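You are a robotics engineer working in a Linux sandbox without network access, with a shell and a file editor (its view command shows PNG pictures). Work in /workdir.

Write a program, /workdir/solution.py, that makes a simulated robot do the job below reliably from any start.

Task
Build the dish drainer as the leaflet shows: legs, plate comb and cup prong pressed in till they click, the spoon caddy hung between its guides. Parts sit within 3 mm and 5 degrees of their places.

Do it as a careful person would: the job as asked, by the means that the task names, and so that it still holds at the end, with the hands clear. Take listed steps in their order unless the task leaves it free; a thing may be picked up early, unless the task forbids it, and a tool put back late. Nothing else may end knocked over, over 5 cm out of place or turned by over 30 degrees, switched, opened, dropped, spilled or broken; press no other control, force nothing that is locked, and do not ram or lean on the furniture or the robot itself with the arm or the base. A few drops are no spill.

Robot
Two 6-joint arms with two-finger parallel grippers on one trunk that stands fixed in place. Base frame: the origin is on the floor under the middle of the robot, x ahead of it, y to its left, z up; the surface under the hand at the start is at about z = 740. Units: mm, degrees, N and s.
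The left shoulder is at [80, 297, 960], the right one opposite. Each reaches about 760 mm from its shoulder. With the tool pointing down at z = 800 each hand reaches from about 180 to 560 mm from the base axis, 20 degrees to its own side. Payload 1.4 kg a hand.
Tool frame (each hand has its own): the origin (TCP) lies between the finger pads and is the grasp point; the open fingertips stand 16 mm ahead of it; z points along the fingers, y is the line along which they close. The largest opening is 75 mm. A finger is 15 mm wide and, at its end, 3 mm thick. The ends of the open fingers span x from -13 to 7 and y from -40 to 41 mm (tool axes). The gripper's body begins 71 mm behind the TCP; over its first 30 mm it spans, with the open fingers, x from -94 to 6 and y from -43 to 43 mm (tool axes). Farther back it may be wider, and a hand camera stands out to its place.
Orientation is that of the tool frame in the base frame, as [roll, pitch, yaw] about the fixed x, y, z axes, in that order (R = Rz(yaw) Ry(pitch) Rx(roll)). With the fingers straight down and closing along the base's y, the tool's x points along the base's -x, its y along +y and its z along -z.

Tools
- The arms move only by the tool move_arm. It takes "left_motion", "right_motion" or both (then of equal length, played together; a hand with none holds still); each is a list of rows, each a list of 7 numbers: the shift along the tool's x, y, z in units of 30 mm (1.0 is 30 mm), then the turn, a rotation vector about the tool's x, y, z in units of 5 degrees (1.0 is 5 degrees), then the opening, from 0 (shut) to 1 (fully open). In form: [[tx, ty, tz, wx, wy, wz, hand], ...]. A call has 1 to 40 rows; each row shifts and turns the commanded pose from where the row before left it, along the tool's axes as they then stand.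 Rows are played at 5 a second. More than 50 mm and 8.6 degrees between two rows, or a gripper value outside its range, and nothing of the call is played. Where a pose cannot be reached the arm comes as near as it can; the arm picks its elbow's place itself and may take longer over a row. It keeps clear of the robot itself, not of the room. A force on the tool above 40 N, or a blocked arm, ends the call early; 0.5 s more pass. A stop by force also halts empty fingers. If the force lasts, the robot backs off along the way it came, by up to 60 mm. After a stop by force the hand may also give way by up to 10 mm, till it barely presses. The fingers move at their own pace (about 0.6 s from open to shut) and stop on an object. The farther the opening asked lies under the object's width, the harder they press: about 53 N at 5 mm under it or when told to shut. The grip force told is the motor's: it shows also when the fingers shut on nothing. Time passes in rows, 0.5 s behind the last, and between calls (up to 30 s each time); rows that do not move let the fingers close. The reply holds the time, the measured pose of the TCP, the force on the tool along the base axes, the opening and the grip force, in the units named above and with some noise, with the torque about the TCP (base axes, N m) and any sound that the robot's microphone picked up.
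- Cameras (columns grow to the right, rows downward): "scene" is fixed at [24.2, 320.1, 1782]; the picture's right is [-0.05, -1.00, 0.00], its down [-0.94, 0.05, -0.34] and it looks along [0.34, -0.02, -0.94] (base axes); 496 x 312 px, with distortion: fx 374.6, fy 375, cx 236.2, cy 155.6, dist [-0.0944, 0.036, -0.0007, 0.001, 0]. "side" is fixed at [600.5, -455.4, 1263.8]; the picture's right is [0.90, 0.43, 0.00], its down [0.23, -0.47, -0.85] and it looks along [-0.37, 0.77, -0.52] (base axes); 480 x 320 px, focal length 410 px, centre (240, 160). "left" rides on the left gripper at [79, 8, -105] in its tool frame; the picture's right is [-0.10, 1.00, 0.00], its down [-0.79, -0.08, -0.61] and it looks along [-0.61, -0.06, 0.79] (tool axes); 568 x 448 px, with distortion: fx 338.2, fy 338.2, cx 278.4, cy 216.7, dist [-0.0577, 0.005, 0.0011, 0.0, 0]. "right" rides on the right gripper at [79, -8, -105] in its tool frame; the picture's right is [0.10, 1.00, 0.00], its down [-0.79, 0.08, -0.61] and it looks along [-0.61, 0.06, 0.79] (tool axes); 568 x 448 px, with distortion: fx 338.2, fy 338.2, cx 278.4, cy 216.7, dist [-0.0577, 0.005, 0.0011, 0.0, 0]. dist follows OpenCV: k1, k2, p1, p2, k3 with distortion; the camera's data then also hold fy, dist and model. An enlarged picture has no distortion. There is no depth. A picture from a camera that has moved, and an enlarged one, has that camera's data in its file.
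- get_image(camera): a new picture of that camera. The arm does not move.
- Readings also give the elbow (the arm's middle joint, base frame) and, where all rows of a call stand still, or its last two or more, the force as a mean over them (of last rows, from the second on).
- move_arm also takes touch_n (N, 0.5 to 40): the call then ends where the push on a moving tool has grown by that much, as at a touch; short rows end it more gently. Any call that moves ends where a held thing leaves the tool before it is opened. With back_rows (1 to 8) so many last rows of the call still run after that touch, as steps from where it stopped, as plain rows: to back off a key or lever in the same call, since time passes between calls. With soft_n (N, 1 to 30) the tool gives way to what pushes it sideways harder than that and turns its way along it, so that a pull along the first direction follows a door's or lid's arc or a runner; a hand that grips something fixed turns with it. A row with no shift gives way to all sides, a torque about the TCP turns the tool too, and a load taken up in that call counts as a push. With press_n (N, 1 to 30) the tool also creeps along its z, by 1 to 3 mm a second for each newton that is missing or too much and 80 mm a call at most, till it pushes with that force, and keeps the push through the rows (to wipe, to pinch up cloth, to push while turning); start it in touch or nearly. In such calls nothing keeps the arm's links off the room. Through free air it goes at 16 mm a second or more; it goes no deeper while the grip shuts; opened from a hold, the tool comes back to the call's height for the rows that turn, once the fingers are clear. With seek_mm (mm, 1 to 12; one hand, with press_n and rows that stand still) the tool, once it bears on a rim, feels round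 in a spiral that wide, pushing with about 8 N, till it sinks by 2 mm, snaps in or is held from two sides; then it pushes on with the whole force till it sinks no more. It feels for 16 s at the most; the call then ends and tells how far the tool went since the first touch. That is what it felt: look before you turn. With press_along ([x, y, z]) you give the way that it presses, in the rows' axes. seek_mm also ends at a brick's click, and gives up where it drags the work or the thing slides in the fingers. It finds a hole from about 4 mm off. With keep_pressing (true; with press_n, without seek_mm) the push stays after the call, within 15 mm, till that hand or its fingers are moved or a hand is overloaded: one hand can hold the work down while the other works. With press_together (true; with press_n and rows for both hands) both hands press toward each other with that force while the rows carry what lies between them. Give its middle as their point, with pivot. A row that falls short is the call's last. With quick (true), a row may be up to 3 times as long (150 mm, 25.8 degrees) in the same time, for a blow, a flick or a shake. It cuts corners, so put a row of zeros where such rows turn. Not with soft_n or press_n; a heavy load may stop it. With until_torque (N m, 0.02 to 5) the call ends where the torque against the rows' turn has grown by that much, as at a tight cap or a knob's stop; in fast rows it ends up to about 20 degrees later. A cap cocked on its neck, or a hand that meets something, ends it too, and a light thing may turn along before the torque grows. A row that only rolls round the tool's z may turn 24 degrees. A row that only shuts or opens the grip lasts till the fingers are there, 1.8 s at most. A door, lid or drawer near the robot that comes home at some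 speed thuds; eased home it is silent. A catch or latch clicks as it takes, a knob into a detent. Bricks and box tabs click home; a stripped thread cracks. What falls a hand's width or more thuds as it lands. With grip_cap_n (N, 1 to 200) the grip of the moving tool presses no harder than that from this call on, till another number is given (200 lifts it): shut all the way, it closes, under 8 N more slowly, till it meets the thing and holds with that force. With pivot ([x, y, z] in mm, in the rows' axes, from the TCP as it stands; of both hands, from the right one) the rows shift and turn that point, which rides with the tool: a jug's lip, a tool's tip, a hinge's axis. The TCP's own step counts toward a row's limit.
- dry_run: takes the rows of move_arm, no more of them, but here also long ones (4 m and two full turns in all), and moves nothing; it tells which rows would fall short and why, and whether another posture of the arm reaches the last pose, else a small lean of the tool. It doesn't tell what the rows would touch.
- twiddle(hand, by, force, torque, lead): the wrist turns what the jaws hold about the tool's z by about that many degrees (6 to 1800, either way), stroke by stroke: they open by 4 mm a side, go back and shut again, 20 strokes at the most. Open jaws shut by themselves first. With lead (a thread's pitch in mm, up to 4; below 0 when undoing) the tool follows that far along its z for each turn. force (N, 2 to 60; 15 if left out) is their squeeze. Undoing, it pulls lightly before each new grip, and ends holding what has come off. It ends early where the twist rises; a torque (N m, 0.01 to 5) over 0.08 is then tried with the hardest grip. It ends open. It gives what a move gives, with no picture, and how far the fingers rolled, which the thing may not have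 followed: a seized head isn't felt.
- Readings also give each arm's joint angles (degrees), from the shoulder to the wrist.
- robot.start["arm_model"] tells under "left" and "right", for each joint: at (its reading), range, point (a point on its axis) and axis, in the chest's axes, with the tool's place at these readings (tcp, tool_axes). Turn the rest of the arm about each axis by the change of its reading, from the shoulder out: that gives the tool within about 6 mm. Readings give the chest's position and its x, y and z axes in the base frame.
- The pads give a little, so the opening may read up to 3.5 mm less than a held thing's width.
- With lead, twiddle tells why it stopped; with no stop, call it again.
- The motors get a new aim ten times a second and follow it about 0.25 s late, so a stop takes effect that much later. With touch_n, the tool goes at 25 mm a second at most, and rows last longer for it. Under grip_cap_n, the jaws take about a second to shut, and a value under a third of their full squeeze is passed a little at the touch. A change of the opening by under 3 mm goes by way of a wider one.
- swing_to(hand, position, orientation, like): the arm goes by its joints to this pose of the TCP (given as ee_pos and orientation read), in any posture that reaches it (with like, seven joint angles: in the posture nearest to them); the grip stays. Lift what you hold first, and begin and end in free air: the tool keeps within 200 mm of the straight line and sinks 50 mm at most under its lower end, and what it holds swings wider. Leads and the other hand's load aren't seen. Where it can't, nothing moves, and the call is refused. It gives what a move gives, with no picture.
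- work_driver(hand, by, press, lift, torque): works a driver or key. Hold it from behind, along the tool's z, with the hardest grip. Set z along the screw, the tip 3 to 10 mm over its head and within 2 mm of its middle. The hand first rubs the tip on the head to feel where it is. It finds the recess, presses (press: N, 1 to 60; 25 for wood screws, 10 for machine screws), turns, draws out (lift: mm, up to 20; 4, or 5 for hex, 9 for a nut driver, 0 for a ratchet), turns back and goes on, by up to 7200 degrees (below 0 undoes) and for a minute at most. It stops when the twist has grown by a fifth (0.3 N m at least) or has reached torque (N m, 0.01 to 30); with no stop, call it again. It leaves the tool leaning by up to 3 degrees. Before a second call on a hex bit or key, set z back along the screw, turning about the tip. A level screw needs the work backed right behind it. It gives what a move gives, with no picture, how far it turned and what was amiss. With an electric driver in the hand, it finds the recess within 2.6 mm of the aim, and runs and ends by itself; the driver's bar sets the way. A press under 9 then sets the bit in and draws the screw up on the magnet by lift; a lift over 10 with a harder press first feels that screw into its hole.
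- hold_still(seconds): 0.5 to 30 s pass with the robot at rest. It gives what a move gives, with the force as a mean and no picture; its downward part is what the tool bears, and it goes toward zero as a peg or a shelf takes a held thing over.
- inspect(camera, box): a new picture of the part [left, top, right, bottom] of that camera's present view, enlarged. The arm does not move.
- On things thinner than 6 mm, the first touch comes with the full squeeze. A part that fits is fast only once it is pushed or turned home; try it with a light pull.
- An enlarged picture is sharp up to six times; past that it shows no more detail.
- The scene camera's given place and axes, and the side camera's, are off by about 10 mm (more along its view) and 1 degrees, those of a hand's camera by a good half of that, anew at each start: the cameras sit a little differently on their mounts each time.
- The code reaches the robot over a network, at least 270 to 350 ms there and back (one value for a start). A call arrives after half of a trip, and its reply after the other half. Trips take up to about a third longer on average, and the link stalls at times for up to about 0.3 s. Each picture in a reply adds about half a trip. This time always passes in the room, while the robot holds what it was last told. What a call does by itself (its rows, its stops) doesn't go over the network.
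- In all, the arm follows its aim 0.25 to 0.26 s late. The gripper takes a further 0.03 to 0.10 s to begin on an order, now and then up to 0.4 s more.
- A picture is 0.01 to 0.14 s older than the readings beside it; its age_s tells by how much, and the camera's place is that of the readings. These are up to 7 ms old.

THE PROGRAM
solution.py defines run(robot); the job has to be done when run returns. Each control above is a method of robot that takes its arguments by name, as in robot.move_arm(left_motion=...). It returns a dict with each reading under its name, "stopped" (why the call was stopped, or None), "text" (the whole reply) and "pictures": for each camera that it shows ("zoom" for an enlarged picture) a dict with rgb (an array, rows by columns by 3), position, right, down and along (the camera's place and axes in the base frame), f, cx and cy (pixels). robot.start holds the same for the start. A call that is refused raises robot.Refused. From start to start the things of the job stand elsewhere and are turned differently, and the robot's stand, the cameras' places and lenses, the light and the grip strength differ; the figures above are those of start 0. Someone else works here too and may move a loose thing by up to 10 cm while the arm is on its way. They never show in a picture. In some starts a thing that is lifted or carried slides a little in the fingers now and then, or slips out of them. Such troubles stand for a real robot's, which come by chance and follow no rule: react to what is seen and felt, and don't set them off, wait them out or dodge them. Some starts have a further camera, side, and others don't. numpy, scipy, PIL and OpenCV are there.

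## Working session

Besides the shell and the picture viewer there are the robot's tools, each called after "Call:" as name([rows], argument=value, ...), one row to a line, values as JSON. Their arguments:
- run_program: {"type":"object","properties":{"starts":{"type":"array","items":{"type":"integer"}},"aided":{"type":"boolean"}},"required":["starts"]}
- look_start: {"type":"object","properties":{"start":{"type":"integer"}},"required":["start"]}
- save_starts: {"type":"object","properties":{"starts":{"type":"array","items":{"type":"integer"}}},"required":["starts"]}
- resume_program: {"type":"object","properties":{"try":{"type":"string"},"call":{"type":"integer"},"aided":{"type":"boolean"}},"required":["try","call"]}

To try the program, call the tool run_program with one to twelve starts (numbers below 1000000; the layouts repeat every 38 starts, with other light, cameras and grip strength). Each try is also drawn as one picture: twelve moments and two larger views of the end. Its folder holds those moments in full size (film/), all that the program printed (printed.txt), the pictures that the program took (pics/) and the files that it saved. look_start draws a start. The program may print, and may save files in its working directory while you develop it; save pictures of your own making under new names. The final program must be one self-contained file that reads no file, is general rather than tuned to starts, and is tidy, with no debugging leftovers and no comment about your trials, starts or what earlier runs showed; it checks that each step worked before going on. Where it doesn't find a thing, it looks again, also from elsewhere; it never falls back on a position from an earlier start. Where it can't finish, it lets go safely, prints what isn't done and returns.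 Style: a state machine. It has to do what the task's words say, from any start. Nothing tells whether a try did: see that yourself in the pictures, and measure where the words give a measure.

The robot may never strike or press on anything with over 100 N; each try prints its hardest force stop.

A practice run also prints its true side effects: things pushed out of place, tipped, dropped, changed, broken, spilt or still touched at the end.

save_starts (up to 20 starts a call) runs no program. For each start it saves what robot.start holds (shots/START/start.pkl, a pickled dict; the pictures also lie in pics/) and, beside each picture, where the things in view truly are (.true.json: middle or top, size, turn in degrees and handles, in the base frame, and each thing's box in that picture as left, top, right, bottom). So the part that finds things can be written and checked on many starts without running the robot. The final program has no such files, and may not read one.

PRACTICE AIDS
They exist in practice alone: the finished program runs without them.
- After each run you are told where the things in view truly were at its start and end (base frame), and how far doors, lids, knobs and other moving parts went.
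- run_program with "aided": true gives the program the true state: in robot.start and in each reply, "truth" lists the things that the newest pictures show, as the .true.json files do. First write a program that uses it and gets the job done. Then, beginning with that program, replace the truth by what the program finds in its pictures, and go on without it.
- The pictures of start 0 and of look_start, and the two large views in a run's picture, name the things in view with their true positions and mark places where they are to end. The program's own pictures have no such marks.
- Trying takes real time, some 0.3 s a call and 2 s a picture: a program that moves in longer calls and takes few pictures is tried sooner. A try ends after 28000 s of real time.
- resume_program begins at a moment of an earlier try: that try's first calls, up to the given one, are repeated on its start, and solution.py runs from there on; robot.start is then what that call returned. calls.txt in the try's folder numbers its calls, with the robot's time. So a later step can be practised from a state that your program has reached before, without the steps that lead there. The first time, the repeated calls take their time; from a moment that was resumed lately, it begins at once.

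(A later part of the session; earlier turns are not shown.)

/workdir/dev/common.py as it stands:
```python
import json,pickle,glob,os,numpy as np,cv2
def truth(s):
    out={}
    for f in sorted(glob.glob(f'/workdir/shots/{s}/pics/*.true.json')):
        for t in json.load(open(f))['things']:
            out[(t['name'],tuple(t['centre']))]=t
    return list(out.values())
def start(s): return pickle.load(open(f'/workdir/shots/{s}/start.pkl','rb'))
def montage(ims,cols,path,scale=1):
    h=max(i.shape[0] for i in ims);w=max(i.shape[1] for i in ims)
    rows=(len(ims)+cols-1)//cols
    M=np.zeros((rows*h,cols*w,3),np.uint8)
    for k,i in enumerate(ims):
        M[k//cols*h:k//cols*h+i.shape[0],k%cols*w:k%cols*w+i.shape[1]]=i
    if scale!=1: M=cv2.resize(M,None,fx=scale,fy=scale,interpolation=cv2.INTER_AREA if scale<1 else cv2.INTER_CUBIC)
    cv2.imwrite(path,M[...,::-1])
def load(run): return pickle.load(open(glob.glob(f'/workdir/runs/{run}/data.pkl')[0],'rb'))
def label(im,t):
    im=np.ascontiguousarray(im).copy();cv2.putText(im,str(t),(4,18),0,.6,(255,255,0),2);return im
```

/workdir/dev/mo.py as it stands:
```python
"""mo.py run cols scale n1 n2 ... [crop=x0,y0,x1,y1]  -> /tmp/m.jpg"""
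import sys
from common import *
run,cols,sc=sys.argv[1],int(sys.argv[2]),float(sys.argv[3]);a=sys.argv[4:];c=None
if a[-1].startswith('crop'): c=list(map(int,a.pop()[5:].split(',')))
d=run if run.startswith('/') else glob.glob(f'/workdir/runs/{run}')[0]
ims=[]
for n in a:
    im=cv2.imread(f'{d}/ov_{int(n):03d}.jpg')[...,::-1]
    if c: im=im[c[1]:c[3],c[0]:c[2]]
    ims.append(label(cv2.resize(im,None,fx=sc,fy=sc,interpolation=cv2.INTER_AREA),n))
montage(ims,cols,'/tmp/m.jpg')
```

```bash
cd /workdir; for s in 38 41; do grep -v "nudge\|   see\|   rate" runs/015_start$s/log.txt | grep -B14 -m1 SETBACK | cut -c1-170; echo; done; grep -v "nudge\|   rate" runs/015_start39/log.txt | grep -B12 -m2 SETBACK | cut -c1-170; grep -n "FIND.*comb\|STATE.*basket" runs/015_start39/log.txt; head -40 runs/015_start39/log.txt | grep -A30 "FIND scene caddy" | cut -c1-120
```

```text
[225] PLAN leg left 0.07 lean 10.01 [-0.6 -0.5 46.3] w 18 True [260.9 234.9 748.3]
[228] STATE seat leg t=318
[243]   lower True 1.0 miss [-1.3  0.2  0.7] max 1.3 rot [-0.   0.   0.2] F [ 0.6 -0.2 -0.4] h 21.33
[250]   lower True 0.7 miss [ 0.2 -0.6 -0.4] max 0.63 rot [-0.   0.3 -0.2] F [ 1.1  0.4 -0.1] h 15.92
[257]   EXTRA {'heard': 'snap'}
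[258]   lower False None miss [ 0.7  0.  -3.8] max 0.68 rot [-0.  -0.  -0.1] F [-2.2  1.  18. ] h 0.78
[260] STATE press leg t=350
[261]   push 4 miss [-0.  -0.4 -0.4] F [ 0.8 -1.1  0.8] 
[262]   push 8 miss [ 0.1 -0.4 -0.6] F [0.8 0.  8.1] 
[263]   push 12 miss [ 0.3  0.5 -0.6] F [ 0.1  2.  11.6] 
[264]   push 15 miss [ 0.1  0.1 -0.7] F [ 0.4  0.7 15.9] 
[265]   push 18 miss [-0.5 -0.4 -0.8] F [ 0.3  1.6 18.2] 
[266]   push 21 miss [-0.6 -0.7 -0.8] F [ 0.   0.2 23.2] 
[267]   push 23 miss [ 0.8 -0.5 -0.3] F [ 0.1  0.4 24.1] 
[267] SETBACK the leg does not click

[153]   width 17.8 [-3.4  2.3  0.3]
[155] STATE carry leg t=238
[155] PLAN leg left 0.09 lean 35.26 [-0.5 -0.5 46.3] w 18 True [599.2  16.9 747.4]
[158] STATE seat leg t=241
[166]   lower True 1.0 miss [-0.4 -0.5 -0.5] max 0.64 rot [-0.1 -0.3 -0.2] F [-2.   1.3  0.4] h 22.48
[177]   lower True 0.7 miss [ 0.7 -0.1  4.5] max 0.68 rot [-0.1 -0.2  0.1] F [-2.8  0.8  0.4] h 11.0
[181]   EXTRA {'heard': 'snap'}
[186]   lower False None miss [-1.7  0.4 -2.6] max 1.71 rot [0.2 0.3 0. ] F [-4.6  2.   5.5] h -0.39
[188] STATE press leg t=274
[189]   push 4 miss [-2.1  1.1 -1. ] F [-1.2  0.8  3. ] 
[190]   push 8 miss [-1.5  2.5 -1.1] F [ 0.4 -0.8  7.6] 
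[191]   push 12 miss [-1.4  1.9 -0.4] F [-0.7  1.  11.5] 
[192]   push 15 miss [-0.4  3.5  0.3] F [-1.6  1.3 18.1] 
[193]   EXTRA {'stopped': 'stopped in row 4 (left hand): the arm was blocked; the commanded pose is now the measured one'}
[193] SETBACK stopped in row 4 (left hand): the arm was blocked; the commanded pose is now the measured one

[323]    see left tray NO 0.38/47 0.37/37 0.18/81 [0. 0. 0. 0. 0. 0.] T [-7.8 57.5 -0.3]
[323]    see left comb NO 0.13/65 0.19/83 [0. 0. 0. 0. 0. 0.] T [-12.5  61.2  -0. ]
[323]    see left leg ?? 0.42/14 [0. 0. 0. 0. 0. 0.] T [ -6.5 -10.7  -1.1]
[323]    see left leg ?? 0.29/16 [0. 0. 0. 0. 0. 0.] T [ -7.6 -10.7  -1.3]
[323] STATE choose basket t=459
[323] PLAN comb right 4.23 lean 25.0 [ 0.  0. 36.] w 40 True [348.4 114.8 817.1]
[323] STATE approach comb t=459
[326]    see right basket ok 0.57/414 [-1.1  0.9  0.2  0.2  0.1  0.1] T [-5.9 -9.9 -0.1]
[326]    see right pan ok 0.44/140 0.21/147 0.25/151 [ 0.3 -0.4 -0.1 -0.  -0.1  0. ] T [-6.6 -9.8 -0.1]
[326]    see right comb NO 0.01/181 0.06/168 0.11/156 [0. 0. 0. 0. 0. 0.] T [-12.4  61.2  -0. ]
[326]    see right tray NO 0.24/138 0.25/128 0.26/112 [0. 0. 0. 0. 0. 0.] T [-7.8 57.5 -0.3]
[326]    see right leg ok 0.61/27 [-0.   0.1  0.1 -0.   0.   0. ] T [ -7.4 -10.8  -1.3]
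[326] SETBACK the comb is not where it was
--
[385]    see left basket NO 0.01/523 [0. 0. 0. 0. 0. 0.] T [ 4.4 89.7 -0.1]
[385]    see left caddy ok 0.51/36 0.50/36 [-0.1  0.9  1.3  0.2  0.1  0. ] T [ -9.6 -13.4  -3.7]
[385]    see left prong NO 0.45/32 0.47/31 [0. 0. 0. 0. 0. 0.] T [ -9.2 -13.5  -2.7]
[385]    see left leg ?? 0.38/20 [0. 0. 0. 0. 0. 0.] T [ 20.  -50.4   0.8]
[385]    see left pan NO -0.01/59 0.05/67 0.32/84 [0. 0. 0. 0. 0. 0.] T [ 3.4 89.6 -0. ]
[386]    see left comb* ok 0.68/455 0.68/455 [ 0. -0. -0. -0. -0. -0.] T [ -6.1 -11.    0. ]
[386]    see left tray NO 0.30/58 0.43/59 0.43/56 [0. 0. 0. 0. 0. 0.] T 
[386]    see left basket NO 0.05/561 [0. 0. 0. 0. 0. 0.] T [ 4.4 89.7 -0.1]
[386]    see left caddy ok 0.52/34 0.52/34 [-0.1  0.   0.   0.   0.1 -0. ] T [ -9.6 -13.4  -3.7]
[386]    see left prong NO 0.45/32 0.47/31 [0. 0. 0. 0. 0. 0.] T [ -9.2 -13.5  -2.7]
[386]    see left leg ?? 0.39/20 [0. 0. 0. 0. 0. 0.] T [ 20.  -50.4   0.8]
[386]    see left pan NO -0.01/57 0.04/68 0.32/87 [0. 0. 0. 0. 0. 0.] T [ 3.4 89.6 -0. ]
[386] SETBACK the basket is not where it was
24:[20] FIND scene comb True [ 529.2 -121.   771.5] 0.03
544:[274] STATE approach basket t=385
553:[285] STATE grip basket t=407
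556:[288] STATE carry basket t=412
567:[291] STATE seat basket t=419
616:[319] STATE release basket t=450
626:[323] STATE choose basket t=459
655:[349] FIND scene comb True [ 528.  -124.   767.5] 0.01
[21] FIND scene caddy True [ 437.4 -242.7  781.5] 0.01
[24] FIND scene prong False [ 0.   0.  43.5] 0.0
[25]    rate scene leg 0.74
[26]    rate scene leg 0.83
[27]    rate scene leg 0.88
[27]    see scene leg ok 0.72/56 0.72/56 [ 1.5  0.7  1.1  0.  -0.   0. ] T [-7.1 -9.8  1.8]
[27] FIND scene leg True [ 385.9 -100.8  785.8] 0.11
[28]    rate scene leg 0.8
[29]    rate scene leg 0.81
[30]    rate scene leg 0.79
[39]    see scene leg ok 0.65/56 0.67/56 [ 1.6  0.1  1.2 -0.1 -0.3 -0. ] T [ -7.7 -10.4   1.9]
```

```bash
cd /workdir; grep "see.*tray" runs/015_start39/log.txt | awk -F'[][]' '$2>200 && $2<326' | cut -c1-150 | tail -22; grep "see.* pan\|see.* basket\|FIND" runs/015_start39/log.txt | awk -F'[][]' '$2>326 && $2<386' | cut -c1-150
```

```text
[227]    see right tray ok 0.64/277 0.66/277 [ 2.1  0.4 -0.7 -0.  -0.1 -0.3] T [ -9.3 -10.4  -0.1]
[229]    see right tray ok 0.60/258 0.61/257 [ 0.4  0.2 -0.3 -0.   0.  -0.1] T [ -9.2 -10.5  -0.1]
[231]    see right tray ok 0.48/199 0.49/200 0.48/201 [ 0.6  0.5 -0.   0.   0.  -0.1] T [ -9.1 -10.5  -0.1]
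[240]    see right tray ok 0.62/294 0.63/291 [ 0.5 -1.2 -0.  -0.1 -0.  -0. ] T [ -9.5 -10.8  -0.1]
[242]    see right tray ok 0.80/95 0.80/95 [ 0.5 -0.2  0.3  0.  -0.   0. ] T [ -9.1 -10.7  -0.2]
[243]    see right tray ok 0.80/95 0.81/95 [ 0.1 -0.   0.1  0.  -0.  -0. ] T [ -9.  -10.7  -0.2]
[245]    see right tray ok 0.74/68 0.75/68 [ 0.1  0.2  0.3  0.  -0.   0. ] T [ -8.9 -10.7  -0.2]
[248]    see right tray ok 0.69/56 0.70/56 [ 0.1  0.2  0.2  0.  -0.   0. ] T [ -8.8 -10.8  -0.1]
[253]    see right tray ok 0.64/50 0.65/51 [ 0.   0.1  0.2  0.  -0.  -0. ] T [ -8.8 -10.7  -0.1]
[266]    see right tray ok 0.55/35 0.54/35 [ 0.1  0.1  0.2  0.  -0.   0. ] T [ -8.8 -10.8  -0.1]
[274]    see right tray ok 0.80/92 0.81/92 [ 0.3  0.   0.2 -0.  -0.1  0. ] T [ -8.8 -10.8  -0.2]
[290]    see left tray NO 0.33/27 0.32/27 0.78/10 [0. 0. 0. 0. 0. 0.] T [ -8.8 -10.9  -0.1]
[291]    see left tray ok 0.27/27 0.41/37 0.66/29 [-33.4   8.5   0.   -0.1   0.1   4.1] T [-1.2 22.6 -0.2]
[293]    see left tray NO 0.02/27 0.07/24 0.67/14 [0. 0. 0. 0. 0. 0.] T [-1.3 22.8 -0.2]
[294]    see left tray ok 0.02/26 0.08/29 0.75/16 [-35.4  -3.6  -0.1   0.   -0.1   0.6] T [-8.4 57.9 -0.3]
[323]    see left tray NO 0.38/47 0.37/37 0.18/81 [0. 0. 0. 0. 0. 0.] T [-7.8 57.5 -0.3]
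[331]    see scene basket ok 0.62/1602 [-0.8 -0.7 -0.2  0.  -0.   0.1] T [ -6.9 -10.6  -0.1]
[332]    see scene pan ok 0.42/349 0.43/347 0.43/345 [-0.2 -0.6 -0.5 -0.   0.  -0. ] T [ -7.7 -11.1  -0.1]
[346] FIND scene tray False [ 542.5 -141.2  750. ] 0.0
[349] FIND scene comb True [ 528.  -124.   767.5] 0.01
[351] FIND scene caddy True [ 435.9 -246.7  777.5] 0.04
[355] FIND scene prong False [472.  126.6 860. ] 0.34
[357] FIND side tray False [ 479.1 -319.2  750. ] 0.0
[359] FIND side prong True [ 546.  -246.5  783.6] 0.02
[361]    see right pan ok 0.45/219 0.41/225 0.41/224 [-3.   1.5  0.1  0.1  0.2  0.1] T [ -7.2 -11.4  -0.2]
[361]    see right basket ok 0.46/729 [ 1.  -0.7 -0.4  0.1  0.1 -0.1] T [ -6.6 -11.6  -0.2]
[362] FIND right tray False [ 470.9 -107.3  750. ] 0.0
[364]    see right pan ok 0.39/329 0.36/329 0.48/109 [20.1 51.2  0.9  0.3  0.2 -0. ] T [ 7.2 40.8 -0.3]
[364]    see right basket NO 0.09/1067 [0. 0. 0. 0. 0. 0.] T [ 8.3 40.3 -0.4]
[365] FIND right tray False [379.3 -76.6 750. ] 0.0
[367]    see right basket NO 0.13/388 [0. 0. 0. 0. 0. 0.] T [ 7.2 41.2 -0.4]
[367]    see right pan ok 0.22/112 0.22/110 0.49/104 [ 2.2 46.8  4.  -0.  -0.   0.1] T [ 3.7 85.7  0.1]
[368] FIND right tray True [ 464.5 -185.4  750. ] 0.04
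[385]    see left basket NO 0.01/523 [0. 0. 0. 0. 0. 0.] T [ 4.4 89.7 -0.1]
[385]    see left pan NO -0.01/59 0.05/67 0.32/84 [0. 0. 0. 0. 0. 0.] T [ 3.4 89.6 -0. ]
```

```bash
cd /workdir/dev; python mo.py 015_start39 3 .45 332 364 291 231 314 386; cp /tmp/m.jpg /tmp/m1.jpg; python - <<'EOF'
from common import *
d=pickle.load(open('/workdir/runs/015_start39/rec.pkl','rb'))
montage([label(cv2.imdecode(list(d['log'][n-1][2]['pictures'].values())[0]['rgb'],1),n) for n in (22,23,24,25,28,343)],3,'/tmp/m.jpg',.8)
EOF
```

```text
[ WARN:0@0.075] global loadsave.cpp:275 findDecoder imread_('/workdir/runs/015_start39/ov_314.jpg'): can't open/read file: check file path/integrity
Traceback (most recent call last):
  File "/workdir/dev/mo.py", line 9, in <module>
    im=cv2.imread(f'{d}/ov_{int(n):03d}.jpg')[...,::-1]
       ~~~~~~~~~~~~~~~~~~~~~~~~~~~~~~~~~~~~~~^^^^^^^^^^
TypeError: 'NoneType' object is not subscriptable
```

View /tmp/m.jpg

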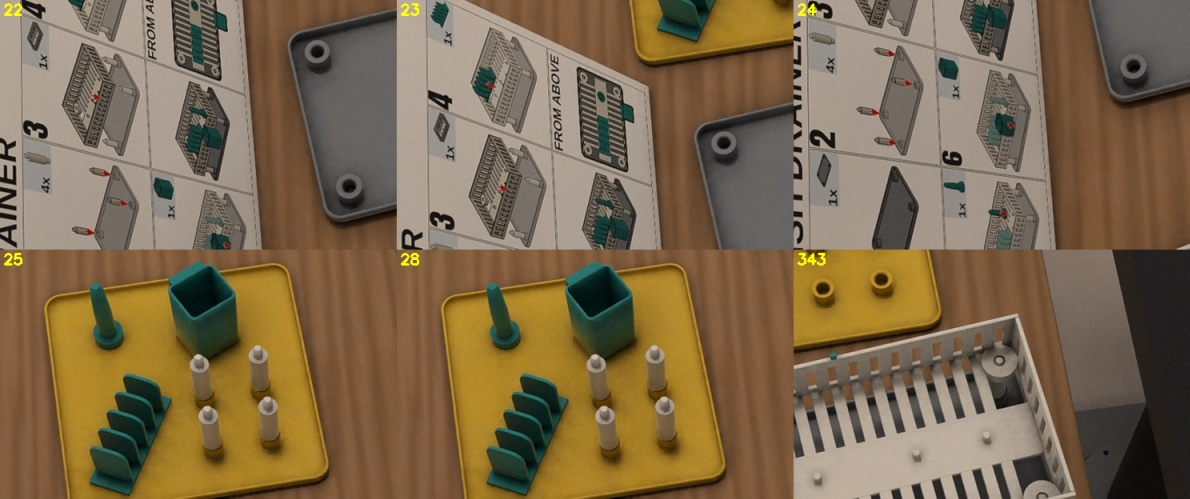

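```bash
cd /workdir; grep "nudge\|lower" runs/015_start41/log.txt | awk -F'[][]' '$2>158 && $2<187' | cut -c1-130 | sed 's/  */ /g'; echo; grep -v "see.*leg\|see.*tray\|see.*comb\|see.*prong\|see.*caddy" runs/015_start39/log.txt | awk -F'[][]' '$2>284 && $2<324' | cut -c1-140| sed 's/  */ /g'
```

```text
[165] nudge [ 2. -1. 0. -0. -0.1 -0.1] went [-0. 0.4 -3.9] F [-2.9 1.4 -0.8]
[166] nudge [ 2. -1.3 0. -0.1 -0.1 -0.1] went [ 3.8 -1.6 0.7] F [-2. 1.3 0.4]
[166] lower True 1.0 miss [-0.4 -0.5 -0.5] max 0.64 rot [-0.1 -0.3 -0.2] F [-2. 1.3 0.4] h 22.48
[169] nudge [-0.2 0.1 -3.5 -0. -0.1 -0.1] went [-0.2 -0.1 -1.9] F [-5.3 2.9 0.5]
[170] nudge [-0.1 0.2 -3.5 -0. -0.1 -0.1] went [-1.2 0.6 -3.1] F [-1.9 0.4 0.1]
[171] nudge [ 0.7 -0.2 -1.9 -0.1 -0.2 -0.1] went [ 3.6 -0.6 -2.6] F [-2.7 2.5 0.1]
[172] nudge [-1.5 0.2 0. 0. 0. 0. ] went [-2.1 -0.8 -1.9] F [ 3.2 -1.3 0.6]
[173] nudge [-0.2 0.6 0. -0. -0. 0. ] went [-0.1 1.9 -1. ] F [ 2.2 -1.6 -0.9]
[174] nudge [-0.1 -0.5 0. -0. -0. 0. ] went [-1.1 -1.3 -1.2] F [ 0.4 -1.4 -0.3]
[175] nudge [ 0.5 0.3 0. -0.1 -0. 0.1] went [ 0.1 0.2 -0.1] F [ 0.3 -0.6 0.1]
[176] nudge [ 0.5 0.1 0. -0. -0.1 0.1] went [0.2 0.6 0.1] F [-1.7 -0.1 0.5]
[177] nudge [ 0.4 -0.2 0. -0. -0.1 0. ] went [-0. -0.3 -0.1] F [-2.8 0.8 0.4]
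[177] lower True 0.7 miss [ 0.7 -0.1 4.5] max 0.68 rot [-0.1 -0.2 0.1] F [-2.8 0.8 0.4] h 11.0
[178] nudge [ 0. 0. -3.5 0. 0. 0. ] went [-0.2 -0.1 -0.4] F [-4. 2.6 0.3]
[179] nudge [ 0. 0. -3.5 0. 0. 0. ] went [ 0.3 0.4 -1.7] F [-0.5 1.2 0.6]
[180] nudge [ 0. 0. -3.5 0. 0. 0. ] went [ 0.3 0.4 -2.7] F [-1.1 0.6 1.2]
[181] nudge [ 0. 0. -3.5 0. 0. 0. ] went [ 0.9 -0.9 -5. ] F [ 3.6 -2.4 2.5]
[182] nudge [ 0. 0. -3.1 0. 0. 0. ] went [-0.3 0.3 -0.9] F [ 1.6 -0.8 4.4]
[183] nudge [ 0. 0. -2.6 0. 0. 0. ] went [ 0.1 -0.3 -0.2] F [ 0.9 -1.1 4.6]
[184] nudge [ 0. 0. -2.5 0. 0. 0. ] went [-0. -0. -0.1] F [-0.6 0.4 5.1]
[185] nudge [ 0. 0. -2.4 0. 0. 0. ] went [1.4 0.4 0. ] F [ 0.9 -0.3 4.9]
[186] nudge [ 0. 0. -2.4 0. 0. 0. ] went [-0.1 -0.6 -0.4] F [-4.6 2. 5.5]
[186] lower False None miss [-1.7 0.4 -2.6] max 1.71 rot [0.2 0.3 0. ] F [-4.6 2. 5.5] h -0.39

[285] nudge [-0.3 0.1 -2.1 0. 0. 0.1] went [-1.2 0.6 -2.5] F [-0.7 -1. 1.6]
[285] lower True 1.2 miss [ 0.8 -0.4 0. ] max 0.87 rot [ 0.1 0.1 -0. ] F [-0.7 -1. 1.6] h 
[285] STATE grip basket t=407
[286] width 3.5 [-1.1 -0.8 1.1]
[288] see left basket* ok 0.67/670 0.68/672 [ 0.5 1.7 -0.4 0.6 -0.2 0.3] T [-2.9 -9.5 1.1]
[288] STATE carry basket t=412
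[288] PLAN basket left 0.67 lean 9.92 [ 0.3 88.2 47.1] w 4 True [397.6 120.7 811.8]
[290] see left basket* ok 0.34/680 0.63/703 [ 0.1 0.1 -5.3 0.1 -0.2 0.1] T [ -6.6 -11.2 0.7]
[290] see left pan ok 0.87/80 0.87/101 [ 0.8 -1.8 0.6 -0.2 -0.1 -0. ] T [-6.6 -9.5 -0.2]
[291] see left basket* ok 0.63/703 0.63/703 [ 0.1 -0. -0.2 -0. -0. -0. ] T [ -7.1 -10.2 0. ]
[291] see left pan ok 0.87/93 0.87/97 [ 2.5 -0. 0.6 -0. -0.3 0. ] T [-6.4 -9.4 -0.2]
[291] STATE seat basket t=419
[293] see left basket* ok 0.55/709 0.64/709 [ 0.3 -0.1 -2.4 -0. -0.2 -0. ] T [-7.8 -9.1 1.1]
[293] see left pan ok 0.61/165 0.64/175 [-0.9 1.4 -0.3 0.2 0.1 -0. ] T [-6.5 -9.4 -0.2]
[294] see left basket* ok 0.64/710 0.64/711 [ 0. -0. -0.1 -0. -0. -0. ] T [ -7.1 -10. 1.4]
[294] see left pan ok 0.63/172 0.65/145 [-0.3 0.1 0.1 0. 0. -0. ] T [-6.5 -9.4 -0.2]
[296] see left basket* ok 0.65/710 0.64/710 [-0. 0. -0. 0. -0. -0.] T [ -7.4 -10.4 0.3]
[296] see left pan ok 0.67/140 0.71/150 [-0.2 -1. 0. -0.1 -0. -0.1] T [-6.4 -9.5 -0.1]
[297] see left basket* ok 0.64/710 0.64/710 [0. 0. 0. 0. 0. 0.] T [-7.2 -9.6 0.2]
[297] see left pan ok 0.69/137 0.70/136 [-0.1 -0.1 -0.1 0. 0. -0. ] T [-6.4 -9.6 -0.1]
[298] nudge [ 2.8 -2.8 0. -0.3 -0.2 0.1] went [-0.3 -0.9 -2.8] F [-0.7 0. -1. ]
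[299] nudge [ 2.9 -2.3 0. -0.3 -0.3 0.1] went [ 1.4 -0.9 -1.1] F [-1.7 0.5 -2. ]
[300] nudge [ 2.1 -1.7 0. -0.2 -0.3 -0. ] went [ 3.5 -1.4 -0. ] F [-2.4 0.6 -1.5]
[301] nudge [-0. -0.9 0. -0.2 -0.1 -0. ] went [ 1. -1. 0.5] F [ 0.2 0.4 -1.5]
[302] nudge [-0.6 -0.3 0. -0.1 -0.1 -0. ] went [ 0. -0.7 0.3] F [ 1.9 0.7 -1.4]
[303] nudge [-0.6 0.2 0. -0.1 -0.1 0. ] went [ 0.6 -0.5 -0.2] F [ 1.3 0.3 -1.2]
[304] nudge [-0.9 0.5 0. -0.1 -0.1 0. ] went [-0.9 1.2 -2.3] F [ 1.2 -0.1 -1.4]
[304] lower True 1.0 miss [-0.6 -0.4 6.2] max 0.9 rot [-0.3 -0.4 -0.1] F [ 1.2 -0.1 -1.4] h 15.99
[305] see left basket* ok 0.63/710 0.63/712 [0. 0. 0. 0. 0. 0.] T [-7.1 -9.2 0.7]
[305] see left pan ok 0.68/113 0.60/104 [-0.2 0.2 -0.1 0. 0. 0. ] T [-6.5 -9.5 -0.1]
[306] see left basket* ok 0.63/710 0.63/711 [0. 0. 0. 0. 0. 0.] T [-6.9 -9.3 0.7]
[306] see left pan ok 0.70/112 0.58/106 [-0.1 -0. 0.1 -0. 0. 0. ] T [-6.5 -9.5 -0.1]
[307] nudge [-0.5 -0.2 0. -0.1 -0.1 -0. ] went [-0.6 -0.6 -0.4] F [ 2. -0.8 -1.7]
[307] lower True 0.7 miss [-0.2 0.3 0.1] max 0.59 rot [-0.4 -0.4 0.1] F [ 2. -0.8 -1.7] h 15.65
[308] nudge [ 0. 0. -3.5 0. 0. 0. ] went [-1.9 0.1 -3.3] F [ 1.1 -0.4 -1.6]
[309] nudge [ 0. 0. -3.5 0. 0. 0. ] went [ 1.9 -0.7 -0.7] F [ 2.7 -1.3 -0.1]
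[310] nudge [ 0. 0. -3.5 0. 0. 0. ] went [-0.6 -0.1 -2.9] F [-1.1 -0.2 -1.2]
[311] nudge [ 0. 0. -3.5 0. 0. 0. ] went [-0.1 0.1 -1.5] F [-0.3 -0.2 -1. ]
[312] nudge [ 0. 0. -3.5 0. 0. 0. ] went [-0.3 -0.3 -3.1] F [-0.7 -0.5 -0.2]
[313] nudge [ 0. 0. -3.5 0. 0. 0. ] went [-0.1 -0. -2.3] F [0. 1.1 0.4]
[314] nudge [ 0. 0. -2.8 0. 0. 0. ] went [-0.2 -0.5 -0.1] F [0.3 0. 2.3]
[315] nudge [ 0. 0. -2.7 0. 0. 0. ] went [-0.1 0.2 -0.2] F [0.9 1.2 2.5]
[316] nudge [ 0. 0. -2.6 0. 0. 0. ] went [ 0.2 -0.3 -0.1] F [1.6 0.4 3.9]
[317] nudge [ 0. 0. -2.5 0. 0. 0. ] went [-0. 0. -0.1] F [2.3 0.5 7.2]
[317] lower False None miss [ 1. 1.8 -3.1] max 2.53 rot [-0. 0.2 0.2] F [2.3 0.5 7.2] h 0.41
[318] see left basket* ok 0.65/711 0.65/711 [0. 0. 0. 0. 0. 0.] T [ -7. -11.3 -0.1]
[318] see left pan ok 0.62/108 0.61/122 [-0.3 -1.3 0.2 -0.1 -0. -0.2] T [-6.4 -9.6 -0.1]
[319] see left basket* ok 0.66/711 0.65/711 [0. 0. 0. 0. 0. 0.] T [ -6.8 -10.2 -0.2]
[319] see left pan ok 0.63/107 0.61/123 [-0.2 -0. -0.1 0. 0. -0. ] T [-6.4 -9.6 -0.1]
[319] STATE release basket t=450
[319] height 0.51
[320] push 1 miss [-0.2 -0.4 -0.2] F [ 0.2 0.3 -0.8] snap
[321] width 15.7 [-1.1 0.3 -0.4]
[323] see left basket ok 0.62/1141 0.63/1141 [-0.8 -0.3 -0.7 0. 0.1 -0.1] T [-6.3 -9.8 -0.8]
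[323] see left pan ok 0.57/141 0.35/105 [-1.5 0.6 -0.5 0.1 0.2 0.1] T [-6.8 -9.7 -0.1]
[323] STATE choose basket t=459
[323] PLAN comb right 4.23 lean 25.0 [ 0. 0. 36.] w 40 True [348.4 114.8 817.1]
[323] STATE approach comb t=459
```

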